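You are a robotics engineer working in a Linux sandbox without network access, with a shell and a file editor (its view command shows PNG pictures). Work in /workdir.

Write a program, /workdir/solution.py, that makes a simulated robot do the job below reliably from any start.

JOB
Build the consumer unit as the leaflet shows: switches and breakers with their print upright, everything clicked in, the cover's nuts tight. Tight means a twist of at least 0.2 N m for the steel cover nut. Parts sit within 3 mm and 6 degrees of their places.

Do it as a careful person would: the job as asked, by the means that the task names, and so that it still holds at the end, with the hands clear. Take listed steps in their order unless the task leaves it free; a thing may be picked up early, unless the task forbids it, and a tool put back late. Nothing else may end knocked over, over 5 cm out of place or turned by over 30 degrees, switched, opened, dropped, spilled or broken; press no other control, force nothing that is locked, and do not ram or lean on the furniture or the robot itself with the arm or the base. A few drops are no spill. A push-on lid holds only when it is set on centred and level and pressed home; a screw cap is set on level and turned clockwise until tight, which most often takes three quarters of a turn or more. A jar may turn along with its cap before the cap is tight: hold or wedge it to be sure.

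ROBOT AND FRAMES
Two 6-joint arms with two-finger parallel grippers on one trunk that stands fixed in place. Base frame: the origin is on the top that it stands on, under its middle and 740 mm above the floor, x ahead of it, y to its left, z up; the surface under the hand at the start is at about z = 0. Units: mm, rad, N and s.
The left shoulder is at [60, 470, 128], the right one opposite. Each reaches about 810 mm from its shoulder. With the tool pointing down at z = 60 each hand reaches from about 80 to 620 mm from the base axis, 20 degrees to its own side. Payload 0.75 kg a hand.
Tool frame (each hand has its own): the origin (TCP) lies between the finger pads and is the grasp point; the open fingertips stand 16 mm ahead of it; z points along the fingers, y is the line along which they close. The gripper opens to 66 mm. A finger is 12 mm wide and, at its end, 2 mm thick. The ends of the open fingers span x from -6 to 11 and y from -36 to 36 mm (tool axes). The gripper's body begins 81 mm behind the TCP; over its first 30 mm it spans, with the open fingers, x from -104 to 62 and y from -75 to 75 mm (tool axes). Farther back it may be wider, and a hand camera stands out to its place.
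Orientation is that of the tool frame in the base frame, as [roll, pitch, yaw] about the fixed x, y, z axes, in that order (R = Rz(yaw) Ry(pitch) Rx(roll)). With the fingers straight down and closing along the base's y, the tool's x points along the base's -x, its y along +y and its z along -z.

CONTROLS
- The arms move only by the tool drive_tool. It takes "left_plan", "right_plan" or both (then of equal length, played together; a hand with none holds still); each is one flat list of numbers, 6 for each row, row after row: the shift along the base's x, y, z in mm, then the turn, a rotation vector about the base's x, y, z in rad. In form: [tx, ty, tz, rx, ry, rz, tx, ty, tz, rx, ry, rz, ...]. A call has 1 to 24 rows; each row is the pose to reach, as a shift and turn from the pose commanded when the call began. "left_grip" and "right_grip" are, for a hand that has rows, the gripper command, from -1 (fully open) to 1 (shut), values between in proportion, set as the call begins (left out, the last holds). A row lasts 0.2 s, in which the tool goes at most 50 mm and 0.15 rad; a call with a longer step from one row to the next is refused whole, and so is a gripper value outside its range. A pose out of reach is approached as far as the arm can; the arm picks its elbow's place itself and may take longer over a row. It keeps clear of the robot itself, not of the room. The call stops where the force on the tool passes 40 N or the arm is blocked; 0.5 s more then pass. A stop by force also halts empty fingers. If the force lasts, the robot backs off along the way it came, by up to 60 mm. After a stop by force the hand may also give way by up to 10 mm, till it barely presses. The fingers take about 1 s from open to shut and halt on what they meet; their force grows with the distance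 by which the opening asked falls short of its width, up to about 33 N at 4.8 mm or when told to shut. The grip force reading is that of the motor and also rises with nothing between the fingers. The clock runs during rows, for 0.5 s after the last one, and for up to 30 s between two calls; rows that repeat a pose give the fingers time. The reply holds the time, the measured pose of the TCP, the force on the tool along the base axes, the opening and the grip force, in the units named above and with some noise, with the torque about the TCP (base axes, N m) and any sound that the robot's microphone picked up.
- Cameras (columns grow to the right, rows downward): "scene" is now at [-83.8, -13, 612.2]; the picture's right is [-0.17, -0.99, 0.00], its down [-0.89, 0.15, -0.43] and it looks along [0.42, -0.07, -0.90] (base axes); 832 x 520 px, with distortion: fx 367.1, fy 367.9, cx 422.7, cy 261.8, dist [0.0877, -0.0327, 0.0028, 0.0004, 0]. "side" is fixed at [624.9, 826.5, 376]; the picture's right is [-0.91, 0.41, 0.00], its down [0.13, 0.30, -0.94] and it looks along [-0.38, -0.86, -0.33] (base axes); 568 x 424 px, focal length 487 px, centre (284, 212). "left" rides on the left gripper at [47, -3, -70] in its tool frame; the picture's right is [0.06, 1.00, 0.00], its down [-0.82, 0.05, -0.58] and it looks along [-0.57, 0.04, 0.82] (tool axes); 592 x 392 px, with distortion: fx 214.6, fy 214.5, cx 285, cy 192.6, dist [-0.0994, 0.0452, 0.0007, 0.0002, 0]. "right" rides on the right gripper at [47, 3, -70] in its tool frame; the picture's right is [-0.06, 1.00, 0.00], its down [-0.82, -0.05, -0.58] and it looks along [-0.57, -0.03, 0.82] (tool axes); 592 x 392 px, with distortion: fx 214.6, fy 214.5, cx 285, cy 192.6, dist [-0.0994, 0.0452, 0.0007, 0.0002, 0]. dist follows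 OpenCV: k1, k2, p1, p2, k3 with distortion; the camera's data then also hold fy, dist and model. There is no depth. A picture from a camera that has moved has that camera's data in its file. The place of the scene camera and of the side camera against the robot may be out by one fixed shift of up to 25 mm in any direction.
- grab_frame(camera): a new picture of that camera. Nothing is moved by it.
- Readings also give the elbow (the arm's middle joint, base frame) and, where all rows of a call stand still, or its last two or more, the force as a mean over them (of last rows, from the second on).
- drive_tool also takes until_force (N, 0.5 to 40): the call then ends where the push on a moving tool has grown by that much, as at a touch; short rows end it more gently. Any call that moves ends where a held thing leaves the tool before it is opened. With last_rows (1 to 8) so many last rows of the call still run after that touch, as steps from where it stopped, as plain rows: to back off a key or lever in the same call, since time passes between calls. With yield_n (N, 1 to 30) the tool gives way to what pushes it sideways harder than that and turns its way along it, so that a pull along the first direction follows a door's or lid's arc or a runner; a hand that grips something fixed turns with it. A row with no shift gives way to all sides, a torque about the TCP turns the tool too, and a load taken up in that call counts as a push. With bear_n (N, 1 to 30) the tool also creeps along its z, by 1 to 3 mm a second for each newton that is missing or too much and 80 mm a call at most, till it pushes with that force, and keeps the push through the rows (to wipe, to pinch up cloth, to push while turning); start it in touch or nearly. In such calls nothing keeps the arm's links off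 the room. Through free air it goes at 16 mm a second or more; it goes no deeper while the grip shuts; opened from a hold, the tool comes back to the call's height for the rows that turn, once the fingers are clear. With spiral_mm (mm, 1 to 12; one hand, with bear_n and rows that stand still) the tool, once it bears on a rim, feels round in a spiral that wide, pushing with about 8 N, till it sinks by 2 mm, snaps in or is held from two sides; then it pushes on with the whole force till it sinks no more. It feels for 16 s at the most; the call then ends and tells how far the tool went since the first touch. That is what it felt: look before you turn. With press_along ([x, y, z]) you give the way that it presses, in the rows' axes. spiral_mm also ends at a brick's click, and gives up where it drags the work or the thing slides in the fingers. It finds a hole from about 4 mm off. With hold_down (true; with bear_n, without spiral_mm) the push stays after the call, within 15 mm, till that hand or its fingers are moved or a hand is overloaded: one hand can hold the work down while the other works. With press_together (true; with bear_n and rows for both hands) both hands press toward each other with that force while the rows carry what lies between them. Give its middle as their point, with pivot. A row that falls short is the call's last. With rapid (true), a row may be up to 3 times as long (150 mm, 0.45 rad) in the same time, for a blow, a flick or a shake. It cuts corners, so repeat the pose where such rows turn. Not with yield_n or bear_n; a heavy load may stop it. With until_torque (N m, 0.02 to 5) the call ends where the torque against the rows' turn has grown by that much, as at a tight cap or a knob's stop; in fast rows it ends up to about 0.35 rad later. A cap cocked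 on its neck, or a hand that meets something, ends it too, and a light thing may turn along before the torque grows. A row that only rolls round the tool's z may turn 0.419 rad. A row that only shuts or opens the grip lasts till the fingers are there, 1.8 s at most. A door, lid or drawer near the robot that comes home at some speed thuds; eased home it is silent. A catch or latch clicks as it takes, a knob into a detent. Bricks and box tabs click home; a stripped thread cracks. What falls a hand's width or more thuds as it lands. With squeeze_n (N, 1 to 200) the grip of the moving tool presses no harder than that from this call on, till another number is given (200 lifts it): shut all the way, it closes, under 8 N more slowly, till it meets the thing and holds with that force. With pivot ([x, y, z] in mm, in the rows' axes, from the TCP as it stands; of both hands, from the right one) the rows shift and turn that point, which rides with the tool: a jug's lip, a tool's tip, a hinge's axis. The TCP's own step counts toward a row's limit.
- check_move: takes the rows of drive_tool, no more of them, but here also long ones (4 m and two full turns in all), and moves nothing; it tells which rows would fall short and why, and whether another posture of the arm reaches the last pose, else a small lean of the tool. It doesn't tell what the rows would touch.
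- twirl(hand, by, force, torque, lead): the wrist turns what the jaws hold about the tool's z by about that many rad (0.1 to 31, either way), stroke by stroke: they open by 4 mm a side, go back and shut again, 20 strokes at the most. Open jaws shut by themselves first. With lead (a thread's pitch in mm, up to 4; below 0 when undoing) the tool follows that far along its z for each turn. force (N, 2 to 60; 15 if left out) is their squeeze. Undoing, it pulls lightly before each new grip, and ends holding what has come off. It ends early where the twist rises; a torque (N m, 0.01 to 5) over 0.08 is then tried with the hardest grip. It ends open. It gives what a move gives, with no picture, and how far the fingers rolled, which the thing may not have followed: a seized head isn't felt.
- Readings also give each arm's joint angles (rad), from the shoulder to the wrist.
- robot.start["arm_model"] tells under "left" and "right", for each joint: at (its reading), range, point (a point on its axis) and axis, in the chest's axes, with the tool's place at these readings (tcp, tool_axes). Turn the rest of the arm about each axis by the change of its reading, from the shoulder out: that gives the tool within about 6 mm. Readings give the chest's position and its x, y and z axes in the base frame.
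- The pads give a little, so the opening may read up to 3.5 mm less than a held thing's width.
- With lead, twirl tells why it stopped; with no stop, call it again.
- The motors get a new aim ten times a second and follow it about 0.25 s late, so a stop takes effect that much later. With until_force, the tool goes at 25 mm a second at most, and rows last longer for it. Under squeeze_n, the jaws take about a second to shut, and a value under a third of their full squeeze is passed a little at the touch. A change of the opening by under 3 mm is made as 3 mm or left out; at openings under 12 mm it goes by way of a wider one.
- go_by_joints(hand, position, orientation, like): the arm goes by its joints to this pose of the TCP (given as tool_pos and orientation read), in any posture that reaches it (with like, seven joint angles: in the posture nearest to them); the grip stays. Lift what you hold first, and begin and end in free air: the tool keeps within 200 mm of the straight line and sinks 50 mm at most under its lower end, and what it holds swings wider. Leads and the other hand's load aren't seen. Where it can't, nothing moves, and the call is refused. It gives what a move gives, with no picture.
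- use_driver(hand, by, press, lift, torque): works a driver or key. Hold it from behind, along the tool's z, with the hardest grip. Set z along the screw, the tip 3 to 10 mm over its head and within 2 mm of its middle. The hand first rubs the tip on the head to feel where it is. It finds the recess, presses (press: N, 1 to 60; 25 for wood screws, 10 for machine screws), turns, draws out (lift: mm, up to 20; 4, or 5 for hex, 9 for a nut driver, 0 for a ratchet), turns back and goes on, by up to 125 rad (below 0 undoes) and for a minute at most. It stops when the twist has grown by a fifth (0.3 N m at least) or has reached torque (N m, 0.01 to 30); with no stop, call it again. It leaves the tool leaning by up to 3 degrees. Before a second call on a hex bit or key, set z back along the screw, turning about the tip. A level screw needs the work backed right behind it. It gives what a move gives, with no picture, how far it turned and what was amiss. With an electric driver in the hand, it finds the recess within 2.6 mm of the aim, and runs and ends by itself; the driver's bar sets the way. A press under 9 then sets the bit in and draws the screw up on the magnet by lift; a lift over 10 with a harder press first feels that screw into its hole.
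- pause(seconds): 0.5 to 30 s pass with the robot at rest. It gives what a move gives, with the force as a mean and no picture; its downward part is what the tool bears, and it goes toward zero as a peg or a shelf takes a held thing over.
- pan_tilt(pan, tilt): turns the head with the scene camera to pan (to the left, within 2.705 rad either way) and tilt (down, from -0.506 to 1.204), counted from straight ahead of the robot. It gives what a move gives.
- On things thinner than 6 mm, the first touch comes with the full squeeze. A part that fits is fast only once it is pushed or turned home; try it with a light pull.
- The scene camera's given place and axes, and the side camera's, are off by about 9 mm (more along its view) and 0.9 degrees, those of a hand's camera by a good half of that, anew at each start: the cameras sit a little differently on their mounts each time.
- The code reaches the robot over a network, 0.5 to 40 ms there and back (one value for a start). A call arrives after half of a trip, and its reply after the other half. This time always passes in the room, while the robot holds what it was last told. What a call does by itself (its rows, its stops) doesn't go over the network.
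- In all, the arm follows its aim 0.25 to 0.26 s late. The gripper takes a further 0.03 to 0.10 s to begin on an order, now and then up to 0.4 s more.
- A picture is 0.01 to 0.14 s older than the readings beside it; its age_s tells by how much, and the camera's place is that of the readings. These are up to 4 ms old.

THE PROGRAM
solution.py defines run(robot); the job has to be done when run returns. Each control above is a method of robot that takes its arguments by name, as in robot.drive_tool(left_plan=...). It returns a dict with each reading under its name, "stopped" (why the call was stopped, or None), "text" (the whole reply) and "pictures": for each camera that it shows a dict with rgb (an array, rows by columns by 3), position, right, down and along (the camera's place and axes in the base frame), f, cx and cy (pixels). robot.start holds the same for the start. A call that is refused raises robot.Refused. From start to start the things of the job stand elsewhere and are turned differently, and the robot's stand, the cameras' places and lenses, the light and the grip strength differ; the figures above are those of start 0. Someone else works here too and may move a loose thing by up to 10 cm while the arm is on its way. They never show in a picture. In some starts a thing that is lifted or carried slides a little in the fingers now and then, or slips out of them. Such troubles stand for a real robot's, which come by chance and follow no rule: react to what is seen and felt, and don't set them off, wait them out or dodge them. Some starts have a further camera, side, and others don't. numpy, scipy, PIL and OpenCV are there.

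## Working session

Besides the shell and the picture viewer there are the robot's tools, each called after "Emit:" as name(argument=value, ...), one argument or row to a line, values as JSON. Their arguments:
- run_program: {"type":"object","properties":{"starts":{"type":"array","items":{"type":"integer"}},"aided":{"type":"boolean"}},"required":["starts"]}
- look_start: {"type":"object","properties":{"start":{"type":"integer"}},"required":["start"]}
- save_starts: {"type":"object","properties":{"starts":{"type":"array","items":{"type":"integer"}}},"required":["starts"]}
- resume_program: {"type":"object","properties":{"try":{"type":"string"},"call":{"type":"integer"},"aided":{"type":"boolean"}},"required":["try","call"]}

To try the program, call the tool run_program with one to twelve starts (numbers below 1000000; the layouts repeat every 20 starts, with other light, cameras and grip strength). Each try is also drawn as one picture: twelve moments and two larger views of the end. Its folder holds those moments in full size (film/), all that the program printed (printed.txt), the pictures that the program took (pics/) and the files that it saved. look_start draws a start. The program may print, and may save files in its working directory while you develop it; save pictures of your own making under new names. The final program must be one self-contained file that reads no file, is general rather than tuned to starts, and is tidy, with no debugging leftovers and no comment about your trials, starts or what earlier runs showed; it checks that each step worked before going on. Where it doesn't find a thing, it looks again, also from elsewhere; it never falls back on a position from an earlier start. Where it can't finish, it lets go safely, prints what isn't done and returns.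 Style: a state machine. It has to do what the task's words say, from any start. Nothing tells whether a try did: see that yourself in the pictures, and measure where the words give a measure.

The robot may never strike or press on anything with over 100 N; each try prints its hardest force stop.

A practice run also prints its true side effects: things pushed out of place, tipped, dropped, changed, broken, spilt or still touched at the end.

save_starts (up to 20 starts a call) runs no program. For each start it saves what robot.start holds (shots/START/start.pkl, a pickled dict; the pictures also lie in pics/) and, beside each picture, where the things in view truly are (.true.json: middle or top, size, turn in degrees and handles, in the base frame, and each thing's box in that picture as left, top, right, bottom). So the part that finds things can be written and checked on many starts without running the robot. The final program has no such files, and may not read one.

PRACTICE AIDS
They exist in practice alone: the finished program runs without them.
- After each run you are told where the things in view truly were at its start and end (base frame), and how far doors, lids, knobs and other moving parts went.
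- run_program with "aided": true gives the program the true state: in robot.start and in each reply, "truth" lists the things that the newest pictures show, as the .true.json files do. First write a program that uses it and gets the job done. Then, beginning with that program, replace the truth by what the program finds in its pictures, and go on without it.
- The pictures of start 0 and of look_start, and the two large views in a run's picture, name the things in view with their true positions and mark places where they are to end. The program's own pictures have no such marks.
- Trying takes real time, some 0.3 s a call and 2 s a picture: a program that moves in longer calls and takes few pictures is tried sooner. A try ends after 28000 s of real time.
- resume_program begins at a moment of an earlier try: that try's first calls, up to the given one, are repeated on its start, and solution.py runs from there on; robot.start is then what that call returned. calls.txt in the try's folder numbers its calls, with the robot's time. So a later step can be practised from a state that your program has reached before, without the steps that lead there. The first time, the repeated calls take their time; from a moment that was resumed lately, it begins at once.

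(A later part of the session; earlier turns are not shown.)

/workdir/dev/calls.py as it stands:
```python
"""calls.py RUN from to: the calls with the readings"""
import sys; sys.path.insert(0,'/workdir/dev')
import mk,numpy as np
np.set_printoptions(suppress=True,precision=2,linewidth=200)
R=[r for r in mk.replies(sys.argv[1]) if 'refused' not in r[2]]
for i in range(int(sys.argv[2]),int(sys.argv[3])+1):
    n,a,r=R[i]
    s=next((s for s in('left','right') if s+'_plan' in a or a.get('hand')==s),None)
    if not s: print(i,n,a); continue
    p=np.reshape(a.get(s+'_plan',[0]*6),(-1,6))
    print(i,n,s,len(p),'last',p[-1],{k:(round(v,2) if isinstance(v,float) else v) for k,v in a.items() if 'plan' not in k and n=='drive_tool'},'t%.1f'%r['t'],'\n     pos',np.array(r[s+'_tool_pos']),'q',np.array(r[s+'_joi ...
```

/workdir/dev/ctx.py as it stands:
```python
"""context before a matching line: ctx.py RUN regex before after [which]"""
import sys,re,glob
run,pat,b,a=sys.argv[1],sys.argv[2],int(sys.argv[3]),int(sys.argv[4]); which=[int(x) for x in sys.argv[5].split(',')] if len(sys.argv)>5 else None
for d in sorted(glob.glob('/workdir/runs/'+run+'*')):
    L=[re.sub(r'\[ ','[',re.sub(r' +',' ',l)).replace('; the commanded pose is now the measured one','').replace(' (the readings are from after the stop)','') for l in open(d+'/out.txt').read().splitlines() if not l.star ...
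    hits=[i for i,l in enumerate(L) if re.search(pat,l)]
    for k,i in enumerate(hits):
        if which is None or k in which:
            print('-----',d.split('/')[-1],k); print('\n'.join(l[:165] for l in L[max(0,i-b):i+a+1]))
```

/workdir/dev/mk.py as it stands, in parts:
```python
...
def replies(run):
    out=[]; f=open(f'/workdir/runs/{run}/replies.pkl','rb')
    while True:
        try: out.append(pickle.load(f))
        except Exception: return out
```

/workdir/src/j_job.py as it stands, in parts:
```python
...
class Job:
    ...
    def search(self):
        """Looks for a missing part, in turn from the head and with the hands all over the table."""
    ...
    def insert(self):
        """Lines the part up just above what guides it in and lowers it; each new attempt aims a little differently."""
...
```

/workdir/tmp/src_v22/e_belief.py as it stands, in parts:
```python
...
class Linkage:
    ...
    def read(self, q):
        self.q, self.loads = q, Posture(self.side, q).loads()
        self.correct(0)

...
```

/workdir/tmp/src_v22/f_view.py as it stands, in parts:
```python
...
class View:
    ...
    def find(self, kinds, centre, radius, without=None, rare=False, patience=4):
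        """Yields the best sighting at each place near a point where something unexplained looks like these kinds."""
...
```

```bash
cd /workdir; cat src/c1_gripper.py; python3 dev/calls.py 023_start101 879 888;  python3 dev/calls.py 023_start107 888 896
```

```text
# ---------------------------------------------------------------- the gripper, in its tool frame

TIP = np.array([2.5, 0.0, 16.0])
OPEN = 66.0
SIDES = (-1, 1)


def finger_solids(opening):
    """Both fingers: two struts each that meet in the tip, and the root behind them."""
    apex = [(0.8, 0.1, 16), (0.8, 1.0, 16), (0.8, 1.85, -1.5), (0.8, 7.9, -1.5)]
    struts = [apex + [(7.6, 0.1, 16), (7.6, 1.0, 16), (17.35, 5.3, -36), (17.65, 24.5, -36),
                      (7.8, 5.3, -36), (7.8, 24.5, -36)],
              apex + [(-2.6, 0.1, 16), (-2.6, 1.0, 16), (-21.3, 5.2, -36), (-21.3, 20.8, -36),
                      (-10.8, 5.2, -36), (-10.8, 20.8, -36)]]
    roots = [[(x, y, z) for y in (5.3, 26.5) for x, z in outline] for outline in (
        ((7.8, -36), (17.5, -36), (24.5, -43), (27, -51), (25, -59), (18, -62)),
        ((-10.8, -36), (-21.3, -36), (-27, -52), (-25, -60), (-18, -62)),
        ((-20, -57), (20, -57), (-20, -78), (20, -78)))]
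    return [((np.array(corners) + (0, opening / 2, 0)) * (1, side, 1), 'robot')
            for side in (1, -1) for corners in struts + roots]


@functools.lru_cache(maxsize=None)
def finger_shape(opening):
    return Shape(finger_solids(opening), pitch=0.7, lowest=-31)


def fingers(opening):
    return finger_shape(round(opening * 2) / 2)


# The rail, the motor, the blind housing and the camera.
HAND_BODY = [box((-30, 20), (-76, 76), (-108, -76), 'robot'), box((-38, 22), (-25, 25), (-200, -105), 'robot'),
             box((-106, -36), (-23, 23), (-140, -86), 'robot'), box((20, 64), (-17, 17), (-102, -64), 'robot')]
HAND_SHAPE = Shape(HAND_BODY, pitch=10)
UPPER_ARM_SHAPE = Shape([box((-45, 100), (-60, 60), (-40, 335), 'robot')], pitch=20)
FOREARM_SHAPE = Shape([box((-40, FOREARM + 35), (-42, 42), (-32, 32), 'robot')], pitch=20)


def finger_section(back):
    """A finger's extent in x, and outward from its tip's inner face, that far behind its tip."""
    return ((max(-2.6 - 0.36 * back, -27), 7.6 + 0.19 * back + 9 * (back > 55)),
            (min(0.1 * back, 5.3), min(1 + 0.42 * back, 26.5)))


@functools.lru_cache(maxsize=None)
def hand_beads(opening):
    """Spheres, as rows of x, y, z and radius, that stand for the hand where it must keep clear of things."""
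    beads = []
    for back, side in itertools.product((0, 5, 11, 18, 26, 35, 45, 56, 68), SIDES):
        (x0, x1), (y0, y1), r = *finger_section(back), 0.07 * back
        beads += [(x, side * (opening / 2 + y), TIP[2] - back, r)
                  for x in np.linspace(x0 + r, x1 - r, 3) for y in (y0 + r, y1 - r)]
    for corners, _ in HAND_BODY:
        counts = np.round(np.ptp(corners, axis=0) / 24).astype(int)
        cell = np.ptp(corners, axis=0) / counts
        beads += [(*(corners.min(0) + cell * (np.array(i) + 0.5)), norm(cell) / 2) for i in np.ndindex(*counts)]
    return np.array(beads)


def hand_blocks(opening):
    """Boxes that stand for the hand where it is in the other hand's way."""
    solids = list(HAND_BODY)
    for (near, far), side in itertools.product(itertools.pairwise((0, 7, 15, 25, 38, 54, 94)), SIDES):
        x, y = finger_section(far)
        solids.append(box(x, (side * opening / 2, side * (opening / 2 + y[1])), (TIP[2] - near, TIP[2] - far), 'robot'))
    return blocks_of(solids)
879 drive_tool left 3 last [-0.33  1.12 -8.32  0.01  0.01 -0.  ] {} t1310.5 
     pos [407.   70.1 102.5] q [0.84 0.68 0.   0.97 0.04 1.52 2.77] f [2.2, -3.6, 5.3] tq [0.08, 0.04, -0.02] w 24.4  
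880 drive_tool left 24 last [ 0.    0.    0.   -0.1  -0.04 -2.77] {'until_torque': 0.2} t1317.8 
     pos [408.7  67.6 101.9] q [0.84 0.69 0.   0.96 0.04 1.51 0.01] f [3.5, -4.6, 1.2] tq [-0.18, -0.12, 0.13] w 24.4  
881 drive_tool left 24 last [ 0.    0.    0.   -0.1  -0.04 -2.78] {'until_torque': 0.2} t1323.2 
     pos [406.4  68.9 101.1] q [ 0.84  0.68  0.    0.96  0.04  1.52 -2.77] f [2.3, -3.1, 3.7] tq [-0.15, 0.05, 0.13] w 24.4  
882 drive_tool left 3 last [ 0.7  -2.83  8.77 -0.02 -0.01  0.01] {} t1324.3 
     pos [406.4  68.9 101.2] q [ 0.84  0.68  0.    0.96  0.04  1.52 -2.77] f [-2.8, 3.2, -5.9] tq [0.01, -0.23, 0.03] w 24.4  
883 drive_tool left 1 last [0. 0. 0. 0. 0. 0.] {'left_grip': 0.02} t1325.2 
     pos [406.8  69.  101.3] q [ 0.84  0.68  0.    0.96  0.03  1.52 -2.77] f [4.9, -5.6, 0.1] tq [0.02, 0.12, -0.05] w 32.4  
884 drive_tool left 7 last [0.   0.   0.   0.06 0.09 2.77] {} t1327.2 
     pos [405.7  69.7 100.8] q [ 0.84  0.68  0.    0.97  0.04  1.52 -0.01] f [-3.8, 5.8, -2.3] tq [-0.05, -0.02, -0.07] w 32.4  
885 drive_tool left 7 last [0.   0.   0.   0.06 0.09 2.77] {} t1329.2 
     pos [404.7  65.8 104.3] q [0.85 0.68 0.   0.96 0.04 1.51 2.77] f [3.4, -4.3, 1.3] tq [-0.01, 0.01, -0.09] w 32.4  ['heard: pop']
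886 grab_frame {'camera': 'left'}
887 drive_tool left 2 last [-0.89  1.   -0.38  0.01 -0.01 -0.01] {} t1330.4 
     pos [405.7  68.8 102.9] q [0.85 0.68 0.   0.97 0.02 1.51 2.77] f [3.2, -3.1, 0.0] tq [-0.02, 0.05, -0.01] w 32.4  
888 drive_tool left 1 last [0. 0. 0. 0. 0. 0.] {'left_grip': 1.0} t1331.3 
     pos [406.   69.  102.8] q [0.85 0.68 0.   0.97 0.02 1.51 2.77] f [3.7, -3.5, 0.4] tq [0.02, 0.08, -0.02] w 24.8  
888 drive_tool left 24 last [ 0.    0.    0.    0.09  0.11 -2.78] {'until_torque': 0.2} t1236.4 
     pos [407.9 147.3 101.5] q [ 0.77  0.44  0.    1.38 -0.04  1.31  0.01] f [6.7, -7.7, 0.3] tq [-0.45, -0.23, 0.13] w 24.6  
889 drive_tool left 24 last [ 0.    0.    0.    0.09  0.11 -2.78] {'until_torque': 0.2} t1241.8 
     pos [404.7 149.1 100.9] q [ 0.77  0.44  0.    1.38 -0.05  1.32 -2.77] f [1.3, -3.1, 1.3] tq [-0.48, -0.09, 0.11] w 24.4  
890 drive_tool left 3 last [ 0.87 -3.49  8.48 -0.03 -0.02  0.01] {} t1242.9 
     pos [404.7 149.1 101. ] q [ 0.77  0.44  0.    1.38 -0.05  1.32 -2.77] f [2.9, -2.7, 1.3] tq [-0.18, -0.19, -0.09] w 24.4  
891 drive_tool left 1 last [0. 0. 0. 0. 0. 0.] {'left_grip': 0.02} t1243.8 
     pos [404.1 149.7  99.5] q [ 0.77  0.43  0.    1.39 -0.05  1.32 -2.77] f [5.1, -4.2, -1.1] tq [-0.07, -0.09, -0.09] w 32.3  
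892 drive_tool left 7 last [ 0.    0.    0.   -0.14 -0.04  2.77] {} t1245.7 
     pos [402.4 150.9  99.8] q [ 0.77  0.43  0.    1.39 -0.05  1.33 -0.01] f [0.4, -0.3, -2.0] tq [0.0, -0.07, -0.13] w 32.3  
893 drive_tool left 7 last [ 0.    0.    0.   -0.14 -0.04  2.77] {} t1247.7 
     pos [401.9 149.6 104.3] q [ 0.77  0.42  0.    1.39 -0.04  1.33  2.77] f [-1.1, -0.1, -0.8] tq [-0.01, 0.1, -0.03] w 32.3  ['heard: pop']
894 grab_frame {'camera': 'left'}
895 drive_tool left 2 last [-5.96 -0.24 -1.82 -0.01  0.01 -0.02] {} t1248.9 
     pos [398.9 149.3 100.3] q [ 0.77  0.42  0.    1.41 -0.03  1.32  2.77] f [5.2, -6.7, 0.5] tq [0.13, -0.02, 0.04] w 32.3  
896 drive_tool left 2 last [ 3.97 -3.16  6.9  -0.01 -0.02  0.02] {} t1249.8 
     pos [400.3 148.5 102.4] q [ 0.77  0.42  0.    1.4  -0.03  1.32  2.77] f [-0.4, 0.1, -4.3] tq [-0.06, -0.06, -0.1] w 32.3  
```

```bash
cd /workdir; cat > dev/presses.py <<'E'
import sys,glob,re
for d in sorted(glob.glob('/workdir/runs/%s*'%sys.argv[1])):
    out=[];on=False;snap=''
    for l in open(d+'/out.txt'):
        if l.startswith('== '):
            on=l.split()[1]=='press' and not re.search('busbar|cover',l)
            if on: out.append('| '+l.split()[4][:2]+':')
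            snap=''
        elif on and '!!' in l: snap+='*'*('snap' in l)+'!'*('force' in l)
        elif on and l.startswith('   bear') and not l.startswith('   bear 2 '):
            v=[float(x) for x in re.findall(r'-?\d+\.?\d*',l)]; out[-1]+=' %d>%.0f/%.0f%s'%(v[0],v[3],(v[1]**2+v[2]**2)**.5,snap); snap=''
    print(d[-3:],' '.join(out))
E
python3 dev/presses.py 023
```

```text
100 | gr: 20>18/6* | gr: 20>18/4* | ea: 20>19/2 29>23/11* | ne: 20>19/12* | ma: 20>18/4 30>25/1* | tr: 20>19/11 29>24/14* | ye: 20>18/13 30>26/12 40>30/16* | ye: 20>17/5 31>25/7 42>32/20* | bl: 20>14/2 34>26/4 43>28/3* | bl: 20>18/2 30>30/6* | gr: 20>20/2 28>26/2 37>31/1* | gr: 20>20/5 28>22/6* | bl: 20>20/6*
101 | gr: 20>19/5 29>25/8* | gr: 20>18/6* | ea: 20>19/8 29>25/0* | ne: 20>16/18* | ma: 20>20/15 28>22/11* | tr: 20>19/8 29>23/14* | ye: 20>16/3 32>25/6* | ye: 20>15/9* | bl: 20>16/5* | bl: 20>19/5* | gr: 20>20/5 28>28/5* | gr: 20>20/7 28>28/5* | bl: 20>22/4 26>25/6*
102 | gr: 20>18/1* | gr: 20>18/6 30>27/4* | ea: 20>21/5 27>22/10* | ne: 20>18/11 30>25/16 40>29/10* | ma: 20>19/11* | tr: 20>18/1 30>31/24* | ye: 20>19/13 29>27/15* | ye: 20>20/8* | bl: 20>16/2* | bl: 20>21/3 27>27/5* | gr: 20>19/2 29>32/8* | gr: 20>21/5* | bl: 20>19/6*
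103 | gr: 20>19/8* | gr: 20>18/7* | ea: 20>19/5* | ne: 20>18/18* | ma: 20>18/3 30>-0/2! | ma: 20>18/5 30>23/11* | tr: 20>16/1 32>27/8* | ye: 20>17/5 31>28/4* | ye: 20>15/2 33>24/2* | bl: 20>17/7 31>28/5* | bl: 20>15/5 33>27/9* | gr: 20>19/1 29>26/1* | gr: 20>21/6 27>28/4* | bl: 20>20/5*
104 | gr: 20>19/4* | gr: 20>17/3 31>32/19 34>29/2 50>-1/4! | gr: 20>16/4* | ea: 20>17/6* | ne: 20>18/5* | ma: 20>17/16* | tr: 20>18/16 30>-1/1*! | ye: 20>18/1* | ye: 20>22/3* | bl: 20>19/2* | bl: 20>19/10 29>27/15 36>31/13 51>3/3! | bl: 20>18/6 30>27/7 38>2/3! | bl: 20>15/1 33>30/11 38>34/10 | bl: 20>17/11 31>30/8 | bl: 20>20/10 28>22/2* | gr: 20>16/3 32>28/15* | gr: 20>18/3 30>23/5 42>33/12* | bl: 20>22/10*
105 | gr: 20>17/12* | gr: 20>17/6* | ea: | ne: 20>18/11 30>22/10 43>34/17* | ma: 20>21/13 27>24/10* | tr: 20>18/7 30>28/26* | ye: 20>20/12 28>21/2* | ye: 20>14/1* | bl: 20>21/8 27>24/2* | bl: 20>21/7* | gr: 20>21/2* | gr: 20>22/4* | bl: 20>18/2 30>27/7*
106 | gr: 20>18/2 30>25/1* | gr: 20>19/3* | ea: 20>20/3* | ne: 20>16/4* | ma: 20>19/1 29>22/2* | tr: 20>18/10 30>19/3* | ye: 20>16/1* | ye: 20>17/0 31>26/9* | bl: 20>19/2* | bl: 20>22/4 26>25/1* | gr: 20>18/6* | gr: 20>18/4* | bl: 20>17/5*
107 | gr: 20>18/8* | gr: 20>18/2 30>21/3* | ea: 20>17/4 31>24/5* | ne: 20>21/7 27>28/12* | ma: 20>20/5 28>26/9* | tr: 20>23/8* | ye: 20>16/2 32>27/4* | ye: 20>20/16 28>22/2 42>34/9* | bl: 20>22/11 26>24/16* | bl: 20>14/4 34>29/11* | gr: 20>17/12 31>26/13* | gr: 20>14/1 34>31/11* | bl: 20>20/7*
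108 | gr: 20>20/6 28>28/9* | gr: 20>18/1 30>27/4* | ea: 20>17/8* | ne: 20>14/4* | ma: 20>20/8 28>28/11* | tr: 20>16/3 32>25/5* | ye: 20>19/1 29>25/7* | ye: 20>18/5* | bl: 20>13/2* | bl: 20>16/4* | gr: 20>21/6* | gr: 20>16/5* | bl: 20>20/1 28>26/1*
109 | gr: 20>20/6* | gr: 20>18/9 30>26/10* | ea: 20>18/13* | ne: 20>17/13 31>20/16* | ma: 20>15/2 33>23/16* | tr: 20>18/6 30>29/26* | ye: 20>16/1 32>24/5* | ye: 20>13/3* | bl: 20>18/13* | bl: 20>19/7 29>22/9* | gr: 20>17/3 31>28/6* | gr: 20>19/4 29>30/9* | bl: 20>20/9 28>26/9*
110 | gr: 20>16/1* | gr: 20>18/19 30>21/10* | ea: 20>15/3* | ne: 20>19/8 29>23/4* | ma: 20>20/3 28>28/4 36>36/9* | tr: 20>20/6 28>28/16* | ye: 20>20/0 28>26/4* | ye: 20>18/2 30>24/12* | bl: 20>16/1 32>29/15 37>1/4*! | bl: 20>21/14 27>28/21* | gr: 20>18/9 | gr: 20>18/4 30>30/18 35>29/1 51>1/8! | gr: 20>19/9 29>27/14 37>33/16* | gr: 20>18/4 30>24/16* | bl: 20>21/14 27>20/2*
111 | gr: 20>20/3 28>27/0* | gr: 20>19/11 29>20/2* | ea: 20>18/5 30>27/2 | ea: 20>16/8* | ne: 20>21/5* | ma: 20>18/1 30>25/1* | tr: 20>21/8 27>25/9* | ye: 20>21/6 27>25/2 37>34/5 48>0/2! | ye: 20>18/6 30>32/4* | ye: 20>22/8 26>25/6 36>34/11 | ye: 20>16/4 32>30/5 37>34/3 49>4/9! | ye: 20>17/6 31>26/9* | bl: 20>19/7 29>28/17 | bl: 20>19/3 29>28/8 36>32/3 51>0/1! | bl: 20>16/8* | bl: 20>18/6 30>21/9* | gr: 20>18/6 30>23/12* | gr: 20>16/5 32>28/7 38>29/2* | bl: 20>17/4 31>22/8*
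```

```bash
cd /workdir; cat > dev/seats.py <<'E'
"""for each press: believed offset, true place, whether it snapped"""
import sys,glob,re
for d in sorted(glob.glob('/workdir/runs/%s*'%sys.argv[1])):
    L=open(d+'/out.txt').read().splitlines(); 
    for i,l in enumerate(L):
        if l.startswith('== press') and not re.search('busbar|cover',l):
            j=next(k for k in range(i+1,len(L)) if L[k].startswith('== ')); seg=' '.join(L[i:j])
            isin=next((L[k] for k in range(i-1,i-4,-1) if 'is_in' in L[k]),'')
            al=next((L[k] for k in range(i-1,i-12,-1) if 'align' in L[k]),'')
            mv=next((L[k] for k in range(i-1,0,-1) if '-> ' in L[k][:7]),'')
            f=[float(re.findall(r'-?\d+\.?\d*',x)[3]) for x in L[i:j] if x.startswith('   bear')]
            ok='snap' in seg
            if len(sys.argv)>2 or not ok or max(f)>30.5:
                print(d[-3:],l.split()[2],l.split()[4][:4],'OK ' if ok else 'NO ','%.0f'%max(f),re.sub(r' +',' ',isin[14:isin.find(' base [',30) if ' base [' in isin[30:] else None]).replace('TRUE in base','T')[:95],'|',al[al.find('->')+3:].strip()[:50],'|',' '.join(mv.split()[2:3]+mv.split()[5:8]))
E
python3 dev/seats.py 023
```

```text
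100 #388 yell OK  32 [-1.3 -0.1 0.6|0.2 1.5 -0.3] TRUE in | [-0.5 0.2 -0.2|0.1 0.7 0.3] 0 nudges | left [ 0.3 -0.0
100 #541 gree OK  31 [-0.8 0.5 -0.2|0.2 0.8 -0.0] TRUE in | [-0.3 0.7 0.0|-0.6 0.8 -0.2] 0 nudges | right [ 0.0 -0.0
102 #462 trip OK  31 [-1.5 0.3 -0.2|0.1 1.5 0.0] TRUE in | [0.8 0.2 -1.9|-0.0 -0.5 0.0] 0 nudges | right [-0.3 0.0 -1.0]
102 #767 gree OK  32 [-1.1 0.4 -0.7|-0.1 1.2 -0.2] TRUE in | [0.4 -0.6 -0.1|0.6 0.2 0.1] 0 nudges | right [-0.0 0.0 -1.0]
103 #273 main NO  18 [1.8 0.2 -0.2|-0.2 -0.3 -0.1] TRUE in | [0.7 -0.4 -1.4|-0.2 -0.0 0.1] 0 nudges | right [-0.2 0.0 -1.0]
104 #94 grom NO  32 [-1.2 1.0 0.9|-0.8 0.4 0.0] TRUE in | [-0.7 0.1 0.8|1.8 -0.2 -4.4] 0 nudges | left [-0.2 -0.0 -1.0]
104 #553 blue NO  31 [1.5 1.4 3.7|0.2 -0.8 0.3] TRUE in | [-0.3 0.8 -0.3|-0.2 0.4 0.1] 0 nudges | left [ 0.3 -0.0
104 #576 blue NO  27 [3.3 0.5 -1.9|0.9 -0.9 -2.0] TRUE in | [0.3 0.1 1.1|0.2 -0.1 0.0] 1 nudges | right [-0.3 0.0 -1.0]
104 #589 blue NO  34 [-1.0 -2.5 3.8|0.0 -0.4 -0.3] TRUE in | [0.6 -1.1 -0.3|0.3 -0.0 -0.1] 0 nudges | right [-0.3 0.0 -1.0]
104 #611 blue NO  30 [-0.8 -3.3 1.9|5.5 1.7 1.3] TRUE in | [-0.6 0.1 -0.5|0.1 0.3 0.1] 1 nudges | right [-0.3 0.0 -1.0]
104 #687 gree OK  33 [-0.4 0.2 0.6|0.1 0.3 -0.3] TRUE in | [-0.3 -0.3 -0.7|0.4 1.2 -0.1] 0 nudges | left [ 0.3 -0.0
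105 #176 eart NO  3  | [0.9 0.6 0.5|1.3 -0.4 0.2] 1 nudges | right [ 0.3 0.0
105 #225 neut OK  34 [0.9 1.2 4.9|-0.3 -1.1 0.3] TRUE in | [0.6 -0.3 -0.3|0.7 -0.6 -0.0] 0 nudges | left [-0.3 0.0 -1.0]
107 #357 yell OK  34 [-0.9 0.0 0.5|0.1 1.0 -0.1] TRUE in | [0.0 -0.5 -0.4|-0.2 0.5 0.2] 0 nudges | left [ 0.3 -0.0
107 #618 gree OK  31 [3.2 1.5 0.6|-0.2 -0.4 0.3] TRUE in | [4.1 3.2 -0.5|-0.1 -0.2 -0.5] 6 nudges | right [-0.3 -0.0 -1.0]
110 #314 main OK  36 [0.0 0.5 -0.1|0.2 -0.2 -0.1] TRUE in | [-0.5 -1.2 -0.9|0.2 0.8 -0.0] 0 nudges | left [-0.0 -0.0 -1.0]
110 #573 gree NO  18 [0.1 1.7 2.8|0.2 0.2 -0.1] TRUE in | [0.5 0.9 0.6|0.5 0.2 -0.3] 0 nudges | right [-0.3 0.0 -1.0]
110 #593 gree NO  30 [3.3 -0.2 -1.6|0.4 -0.6 -0.4] TRUE in | [-0.8 -0.0 -0.8|0.1 -0.6 -0.0] 2 nudges | right [-0.3 0.0 -1.0]
110 #607 gree OK  33 [-0.6 0.1 -0.7|0.0 0.2 -0.1] TRUE in | [0.7 -0.2 0.4|0.2 0.3 -0.1] 0 nudges | right [-0.3 0.0 -1.0]
111 #183 eart NO  27 [0.1 -2.9 6.0|-0.4 -0.4 -0.1] TRUE in | [-0.0 -0.0 -0.5|1.4 -0.1 0.0] 0 nudges | left [ 0.0 0.0
111 #480 yell NO  34 [1.4 1.1 -0.6|-0.0 -0.3 0.1] TRUE in | [0.3 -0.2 -0.2|-0.3 0.8 0.2] 0 nudges | right [ 0.0 -0.0
111 #503 yell OK  32 [1.3 0.8 0.5|0.2 1.8 0.1] TRUE in | [0.3 0.4 0.1|0.0 -0.4 -0.1] 2 nudges | right [ 0.0 0.0
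111 #572 yell NO  34 [1.0 4.0 2.9|0.2 0.2 0.3] TRUE in | [1.4 0.9 -1.0|-0.9 0.1 -0.1] 6 nudges | right [ 0.0 0.0
111 #607 yell NO  34 [1.3 1.1 -1.4|0.0 -0.6 0.1] TRUE in | [0.5 0.3 -0.1|-0.2 1.5 -0.0] 0 nudges | right [ 0.0 -0.0
111 #654 blue NO  28 [-1.3 -1.8 0.1|0.5 1.4 0.1] TRUE in | [-0.6 0.8 -0.7|0.9 0.5 -0.1] 2 nudges | left [-0.5 -0.0 -0.9]
111 #675 blue NO  32 [4.0 -2.5 2.3|5.5 -0.3 3.0] TRUE in | [0.5 -0.4 -1.1|0.7 0.9 0.1] 1 nudges | left [-0.7 0.0 -0.7]
```

```bash
cd /workdir; sed -i "s/re.sub(r' +',' ',isin\[14:.*\[:95\]/re.sub(r' +',' ',re.sub(r' base \\\\[[^]]*\\\\] \\\\S+\$','',isin[14:].replace('TRUE in base','T')))/" dev/seats.py; python3 dev/seats.py 023 | cut -c1-175 | sed 's/ nudges//'
```

```text
100 #388 yell OK  32 [-1.3 -0.1 0.6|0.2 1.5 -0.3] T [-0.0 0.0 20.0] tilt 0 yaw -89.0 | [-0.5 0.2 -0.2|0.1 0.7 0.3] 0 | left [ 0.3 -0.0
100 #541 gree OK  31 [-0.8 0.5 -0.2|0.2 0.8 -0.0] T [54.0 0.1 20.0] tilt 1 yaw -89.0 | [-0.3 0.7 0.0|-0.6 0.8 -0.2] 0 | right [ 0.0 -0.0
102 #462 trip OK  31 [-1.5 0.3 -0.2|0.1 1.5 0.0] T [-46.0 0.2 20.0] tilt 0 yaw -91.0 | [0.8 0.2 -1.9|-0.0 -0.5 0.0] 0 | right [-0.3 0.0 -1.0]
102 #767 gree OK  32 [-1.1 0.4 -0.7|-0.1 1.2 -0.2] T [54.0 -0.1 20.0] tilt 1 yaw -92.0 | [0.4 -0.6 -0.1|0.6 0.2 0.1] 0 | right [-0.0 0.0 -1.0]
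103 #273 main NO  18 [1.8 0.2 -0.2|-0.2 -0.3 -0.1] T [-80.0 -0.4 20.0] tilt 2 yaw -91.0 | [0.7 -0.4 -1.4|-0.2 -0.0 0.1] 0 | right [-0.2 0.0 -1.0]
104 #94 grom NO  32 [-1.2 1.0 0.9|-0.8 0.4 0.0] T [107.9 -50.1 8.5] tilt 174 yaw -115.0 | [-0.7 0.1 0.8|1.8 -0.2 -4.4] 0 | left [-0.2 -0.0 -1.0]
104 #553 blue NO  31 [1.5 1.4 3.7|0.2 -0.8 0.3] T [37.0 1.6 23.0] tilt 2 yaw -91.0 | [-0.3 0.8 -0.3|-0.2 0.4 0.1] 0 | left [ 0.3 -0.0
104 #576 blue NO  27 [3.3 0.5 -1.9|0.9 -0.9 -2.0] T [39.0 -0.3 19.0] tilt 0 yaw -92.0 | [0.3 0.1 1.1|0.2 -0.1 0.0] 1 | right [-0.3 0.0 -1.0]
104 #589 blue NO  34 [-1.0 -2.5 3.8|0.0 -0.4 -0.3] T [35.0 -1.4 24.0] tilt 1 yaw -91.0 | [0.6 -1.1 -0.3|0.3 -0.0 -0.1] 0 | right [-0.3 0.0 -1.0]
104 #611 blue NO  30 [-0.8 -3.3 1.9|5.5 1.7 1.3] T [36.1 -7.4 22.0] tilt 5 yaw -90.0 | [-0.6 0.1 -0.5|0.1 0.3 0.1] 1 | right [-0.3 0.0 -1.0]
104 #687 gree OK  33 [-0.4 0.2 0.6|0.1 0.3 -0.3] T [72.0 0.3 20.0] tilt 1 yaw -91.0 | [-0.3 -0.3 -0.7|0.4 1.2 -0.1] 0 | left [ 0.3 -0.0
105 #176 eart NO  3  | [0.9 0.6 0.5|1.3 -0.4 0.2] 1 | right [ 0.3 0.0
105 #225 neut OK  34 [0.9 1.2 4.9|-0.3 -1.1 0.3] T [-54.0 56.9 9.3] tilt 1 yaw 92.0 | [0.6 -0.3 -0.3|0.7 -0.6 -0.0] 0 | left [-0.3 0.0 -1.0]
107 #357 yell OK  34 [-0.9 0.0 0.5|0.1 1.0 -0.1] T [ 0.0 0.0 20.0] tilt 1 yaw -90.0 | [0.0 -0.5 -0.4|-0.2 0.5 0.2] 0 | left [ 0.3 -0.0
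107 #618 gree OK  31 [3.2 1.5 0.6|-0.2 -0.4 0.3] T [73.0 1.0 22.0] tilt 2 yaw -91.0 | [4.1 3.2 -0.5|-0.1 -0.2 -0.5] 6 | right [-0.3 -0.0 -1.0]
110 #314 main OK  36 [0.0 0.5 -0.1|0.2 -0.2 -0.1] T [-81.0 0.0 20.0] tilt 1 yaw -90.0 | [-0.5 -1.2 -0.9|0.2 0.8 -0.0] 0 | left [-0.0 -0.0 -1.0]
110 #573 gree NO  18 [0.1 1.7 2.8|0.2 0.2 -0.1] T [54.0 1.0 23.0] tilt 2 yaw -91.0 | [0.5 0.9 0.6|0.5 0.2 -0.3] 0 | right [-0.3 0.0 -1.0]
110 #593 gree NO  30 [3.3 -0.2 -1.6|0.4 -0.6 -0.4] T [58.0 -1.0 19.0] tilt 0 yaw -90.0 | [-0.8 -0.0 -0.8|0.1 -0.6 -0.0] 2 | right [-0.3 0.0 -1.0]
110 #607 gree OK  33 [-0.6 0.1 -0.7|0.0 0.2 -0.1] T [54.0 0.0 20.0] tilt 1 yaw -90.0 | [0.7 -0.2 0.4|0.2 0.3 -0.1] 0 | right [-0.3 0.0 -1.0]
111 #183 eart NO  27 [0.1 -2.9 6.0|-0.4 -0.4 -0.1] T [56.2 52.8 10.3] tilt 2 yaw -102.0 | [-0.0 -0.0 -0.5|1.4 -0.1 0.0] 0 | left [ 0.0 0.0
111 #480 yell NO  34 [1.4 1.1 -0.6|-0.0 -0.3 0.1] T [-16.7 1.6 20.0] tilt 3 yaw 78.0 | [0.3 -0.2 -0.2|-0.3 0.8 0.2] 0 | right [ 0.0 -0.0
111 #503 yell OK  32 [1.3 0.8 0.5|0.2 1.8 0.1] T [-16.5 0.6 20.0] tilt 2 yaw 78.0 | [0.3 0.4 0.1|0.0 -0.4 -0.1] 2 | right [ 0.0 0.0
111 #572 yell NO  34 [1.0 4.0 2.9|0.2 0.2 0.3] T [ 1.1 4.3 24.0] tilt 3 yaw 78.0 | [1.4 0.9 -1.0|-0.9 0.1 -0.1] 6 | right [ 0.0 0.0
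111 #607 yell NO  34 [1.3 1.1 -1.4|0.0 -0.6 0.1] T [ 0.8 1.2 20.0] tilt 3 yaw 78.0 | [0.5 0.3 -0.1|-0.2 1.5 -0.0] 0 | right [ 0.0 -0.0
111 #654 blue NO  28 [-1.3 -1.8 0.1|0.5 1.4 0.1] T [19.1 -3.1 25.0] tilt 2 yaw 78.0 | [-0.6 0.8 -0.7|0.9 0.5 -0.1] 2 | left [-0.5 -0.0 -0.9]
111 #675 blue NO  32 [4.0 -2.5 2.3|5.5 -0.3 3.0] T [21.6 -5.6 22.0] tilt 6 yaw 80.0 | [0.5 -0.4 -1.1|0.7 0.9 0.1] 1 | left [-0.7 0.0 -0.7]
```

```bash
cd /workdir; python3 dev/ctx.py 023_start107 'heard: pop' 34 -13 0 | grep -v "base m"; python3 dev/ctx.py 023_start102 'heard: pop' 34 -13 0| grep -v "base m"; python3 dev/ctx.py 023_start111 'press #480' 26 0 0| grep -v "base m";  python3 dev/ctx.py 023_start111 'press #607' 26 0 0| grep -v "base m"; python3 - <<'E'
import sys; sys.path.insert(0,'/workdir/dev')
import mk
R=mk.replies('023_start107'); print([t for t in R[609][2]['truth'] if 'green b' in t['name']])
E
```

```text
----- 023_start107 0
 track #581 green br m0.96 c0.97 n292 [-0.4 0.0 0.3|0.1 0.6 0.1] err[-1.5 -3.7 0.0] tilt 1/0
 align [0.7 -1.3 -0.5|-0.4 0.1 -0.3] -> [0.7 -1.3 -0.5|-0.4 0.1 -0.3] 0 nudges
 lower [1.0 -2.0 2.7|-0.2 -0.3 -0.4] read [-2.6 -4.8 6.3]
 track #587 green br m0.97 c0.98 n243 [-0.2 -0.2 0.0|0.2 0.9 -1.1] err[-0.9 -2.8 0.1] tilt 0/0
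 -> pick right grip z [-0.3 0.0 -1.0] w 44.8 tilt 15 at [285.5 -186.9 76.1] tight 30.0 q [43.0 9.0 110.0 17.0 64.0 72.0]
== pick #587 t849 green breaker
 track #589 green br m0.97 c0.92 n218 [-1.0 -0.9 -0.9|-0.0 -1.1 -0.2] err[-2.4 -2.0 0.1] tilt 0/0
 track #592 green br m0.94 c0.94 n229 [-0.7 -0.1 0.1|-0.0 1.0 0.2] err[-2.2 -2.3 0.1] tilt 0/0
 align [0.8 0.2 -0.7|-0.1 -0.8 0.5] -> [0.8 0.2 -0.7|-0.1 -0.8 0.5] 0 nudges
 track #594 green br m0.90 c0.95 n251 [0.0 0.1 -0.2|0.0 0.3 0.1] err[-2.1 -2.3 0.1] tilt 0/0
 align [-0.6 0.4 -2.0|-0.0 -0.3 0.1] -> [-0.5 0.9 0.8|0.1 -0.1 0.2] 1 nudges
 shut 44.1
 track #598 green br m0.89 c0.95 n183 [1.8 0.6 -0.9|0.8 -1.4 1.1] err[-0.8 -3.5 -0.8] tilt 2/1
 -> seat right grip z [-0.3 -0.0 -1.0] w 44.8 tilt 16 at [408.2 -55.2 95.1] tight 7.7 q [46.0 32.0 71.0 13.0 67.0 133.0]
== seat #598 t863 green breaker
 track #600 green br m0.85 c0.95 n174 [0.4 0.6 -1.3|0.6 -0.2 -0.2] err[0.1 -5.9 -3.4] tilt 0/1
== insert #601 t870 green breaker
 track #602 green br m0.89 c0.95 n168 [0.8 0.1 0.1|0.0 -0.7 0.4] err[-0.7 -5.2 -2.8] tilt 1/2
 align [5.3 -1.2 2.0|-0.1 -0.6 0.7] -> [3.3 0.9 -2.1|-0.5 0.1 0.1] 6 nudges
 track #609 green br m0.89 c0.96 n166 [0.1 0.1 0.3|0.0 -0.1 0.0] err[-0.0 -5.8 -2.4] tilt 1/3
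----- 023_start102 0
 track #486 yellow b m0.87 c0.88 n174 [0.3 0.3 0.1|0.3 -0.2 -0.2] err[11.9 -1.9 1.7] tilt 1/1
 align [1.2 -1.3 -1.3|-0.1 -0.4 0.2] -> [1.2 -1.3 -1.3|-0.1 -0.4 0.2] 0 nudges
 lower [-2.0 0.2 4.4|0.2 0.5 0.2] read [1.4 -5.6 8.7]
 track #492 yellow b m0.94 c0.89 n195 [0.1 0.3 1.5|0.8 0.2 0.4] err[11.2 -1.8 0.2] tilt 0/0
 -> pick right grip z [-0.3 0.0 -1.0] w 44.8 tilt 15 at [158.0 -70.0 67.2] tight 19.0 q [81.0 24.0 90.0 -10.0 79.0 -37.0]
== pick #492 t752 yellow breaker
 track #496 yellow b m0.95 c0.90 n199 [3.5 -1.6 -0.1|0.1 -0.3 -0.2] err[11.0 -0.1 0.1] tilt 0/0
 track #499 yellow b m0.94 c0.91 n219 [-0.3 -0.0 -0.4|0.0 0.7 -0.2] err[10.9 0.1 0.1] tilt 0/0
 align [0.6 0.6 -1.3|0.2 -0.5 -0.4] -> [0.6 0.6 -1.3|0.2 -0.5 -0.4] 0 nudges
 track #501 yellow b m0.87 c0.87 n215 [0.0 0.1 0.1|-0.0 0.3 0.0] err[10.8 0.1 0.1] tilt 0/0
 align [0.1 -0.4 -4.5|-0.0 -0.6 0.1] -> [0.2 -0.8 -1.1|-0.0 0.0 0.0] 1 nudges
 shut 44.2
 track #505 yellow b m0.83 c0.85 n153 [1.3 0.6 -1.5|0.6 -0.9 1.0] err[10.7 1.3 -1.9] tilt 1/0
 -> seat right grip z [-0.3 -0.0 -1.0] w 44.8 tilt 16 at [420.7 -36.7 98.0] tight 7.8 q [46.0 36.0 62.0 12.0 70.0 135.0]
== seat #505 t775 yellow breaker
 track #508 yellow b m0.94 c0.91 n169 [-0.2 -0.1 -0.3|-0.2 0.2 0.1] err[11.1 4.4 -1.5] tilt 1/2
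== insert #509 t788 yellow breaker
 track #510 yellow b m0.94 c0.91 n164 [1.3 0.1 0.0|0.0 -1.1 0.2] err[11.2 2.8 -2.8] tilt 2/1
 align [7.5 -0.3 1.0|-0.2 -1.4 0.2] -> [2.9 2.4 -1.0|-0.4 0.3 0.1] 6 nudges
 track #517 yellow b m0.93 c0.91 n161 [0.3 0.1 -0.1|0.1 -0.3 0.2] err[11.1 3.4 -2.7] tilt 1/2
----- 023_start111 0
 lower [0.6 1.3 3.7|0.4 -0.2 -0.2] read [0.4 -2.6 10.9]
 track #458 yellow b m0.93 c0.81 n235 [0.3 0.2 1.2|0.1 0.0 -0.2] err[1.3 1.8 0.1] tilt 0/0
 -> pick right grip z [0.0 0.0 -1.0] w 44.8 tilt 0 at [143.6 -3.0 66.6] tight 21.1 q [80.0 28.0 82.0 -0.0 70.0 -148.0]
== pick #458 t684 yellow breaker
 track #462 yellow b m0.91 c0.79 n239 [0.5 0.1 -1.6|0.3 0.5 0.1] err[0.8 1.4 0.0] tilt 0/0
 track #465 yellow b m0.90 c0.81 n269 [-0.3 0.6 -0.6|0.2 0.0 -0.1] err[1.0 1.4 0.0] tilt 0/0
 align [-0.6 0.8 0.4|0.1 -0.4 0.1] -> [-0.6 0.8 0.4|0.1 -0.4 0.1] 0 nudges
 track #467 yellow b m0.87 c0.76 n283 [0.0 -0.1 -0.1|0.1 0.1 0.0] err[0.9 1.4 0.0] tilt 0/0
 align [-0.1 0.4 -2.8|-0.1 -0.5 0.1] -> [0.4 0.3 -1.0|0.1 -0.1 0.2] 1 nudges
 shut 44.2
 track #471 yellow b m0.88 c0.74 n247 [0.1 -0.5 -0.3|-0.0 0.1 -0.0] err[0.1 0.9 -0.7] tilt 0/0
 -> seat right grip z [0.0 -0.0 -1.0] w 44.8 tilt 0 at [402.4 -66.3 95.0] tight 7.8 q [50.0 38.0 59.0 0.0 83.0 -28.0]
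== seat #471 t707 yellow breaker
 track #473 yellow b m0.91 c0.95 n216 [-0.3 0.3 0.1|0.3 0.2 0.1] err[1.4 0.6 -0.9] tilt 1/1
== insert #474 t718 yellow breaker
 track #475 yellow b m0.93 c0.92 n161 [-1.3 0.2 -0.3|0.2 1.3 0.1] err[2.0 0.6 -1.6] tilt 2/1
 align [2.2 -1.2 -0.2|0.2 1.7 -0.2] -> [0.7 -0.4 0.0|-0.5 0.5 0.1] 1 nudges
 track #477 yellow b m0.91 c0.93 n160 [-0.1 0.2 -0.2|0.1 0.2 0.1] err[2.1 0.3 -1.5] tilt 1/2
 align [0.3 -0.2 -0.2|-0.3 0.8 0.2] -> [0.3 -0.2 -0.2|-0.3 0.8 0.2] 0 nudges
 lower [1.5 1.1 1.8|-0.2 -0.2 0.1] read [-0.8 -0.3 1.5]
 track #480 yellow b m0.88 c0.90 n140 [0.0 0.2 0.0|0.2 -0.1 -0.1] err[1.8 0.0 -1.1] tilt 0/3
 is_in True [1.4 1.1 -0.6|-0.0 -0.3 0.1] TRUE in base [-16.7 1.6 20.0] tilt 3 yaw 78.0 base [404.0, -52.0, 52.0] 78.0
== press #480 t722 yellow breaker
----- 023_start111 0
 -> pick right grip z [0.0 0.0 -1.0] w 44.8 tilt 8 at [391.7 -44.8 96.9] tight 4.7 q [55.0 37.0 60.0 -7.0 80.0 -23.0]
== pick #584 t860 yellow breaker
 track #587 yellow b m0.91 c0.84 n164 [-0.8 -0.7 -1.6|-0.6 1.1 0.6] err[1.7 0.7 0.6] tilt 9/9
 track #590 yellow b m0.93 c0.86 n184 [-0.3 0.0 -0.4|0.0 0.3 0.1] err[1.7 0.7 0.3] tilt 9/9
 align [1.5 -0.8 -0.7|-0.1 -0.3 0.4] -> [1.5 -0.8 -0.7|-0.1 -0.3 0.4] 0 nudges
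 track #592 yellow b m0.86 c0.89 n185 [-0.3 0.1 -0.2|0.1 0.3 0.0] err[1.8 0.7 0.3] tilt 9/9
 align [-1.0 2.2 -3.5|-0.1 -0.5 -0.2] -> [-0.1 0.1 -0.6|0.8 -0.2 -0.0] 3 nudges
 shut 44.2
 is_in False [0.5 4.0 1.1|-9.5 1.2 2.0] TRUE in base [0.9 10.4 20.0] tilt 9 yaw 80.0 base [404.0, -52.0, 52.0] 78.0
 track #598 yellow b m0.90 c0.96 n208 [0.3 0.4 -0.6|0.9 -0.2 0.2] err[1.4 0.3 -0.3] tilt 8/8
 -> seat right grip z [0.0 -0.0 -1.0] w 44.8 tilt 1 at [405.3 -49.6 94.6] tight 6.8 q [51.0 41.0 52.0 -1.0 86.0 -26.0]
== seat #598 t882 yellow breaker
 track #600 yellow b m0.90 c0.96 n205 [-0.0 0.1 -0.0|0.1 0.0 -0.0] err[2.1 0.1 -0.7] tilt 0/1
== insert #601 t888 yellow breaker
 track #602 yellow b m0.82 c0.90 n158 [-1.4 0.3 -0.3|0.3 1.4 0.1] err[2.2 -0.1 -0.7] tilt 2/1
 align [4.1 0.3 1.6|0.4 1.8 0.1] -> [0.7 0.3 -0.1|-0.2 1.3 0.0] 1 nudges
 track #604 yellow b m0.89 c0.91 n148 [-0.1 -0.0 -0.1|-0.0 0.1 0.0] err[1.8 0.4 -1.5] tilt 1/2
 align [0.5 0.3 -0.1|-0.2 1.5 -0.0] -> [0.5 0.3 -0.1|-0.2 1.5 -0.0] 0 nudges
 lower [2.9 1.6 1.3|-0.2 -0.4 0.2] read [7.6 10.3 3.5]
 track #607 yellow b m0.83 c0.90 n127 [0.1 0.2 -0.1|0.1 -0.1 -0.1] err[1.7 0.8 -1.7] tilt 1/3
 is_in True [1.3 1.1 -1.4|0.0 -0.6 0.1] TRUE in base [0.8 1.2 20.0] tilt 3 yaw 78.0 base [404.0, -52.0, 52.0] 78.0
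== press #607 t894 yellow breaker
[{'name': 'green breaker', 'centre': [409.0, -46.0, 74.0], 'size': [17.0, 82.0, 74.0], 'yaw': -91.0, 'tilt': 3, 'foot_top_z': [35.0, 113.0]}, {'name': 'green breaker', 'centre': [409.0, -27.0, 65.0], 'size': [17.0, 82.0, 74.0], 'yaw': -90.0, 'tilt': 0, 'foot_top_z': [28.0, 102.0]}]
```

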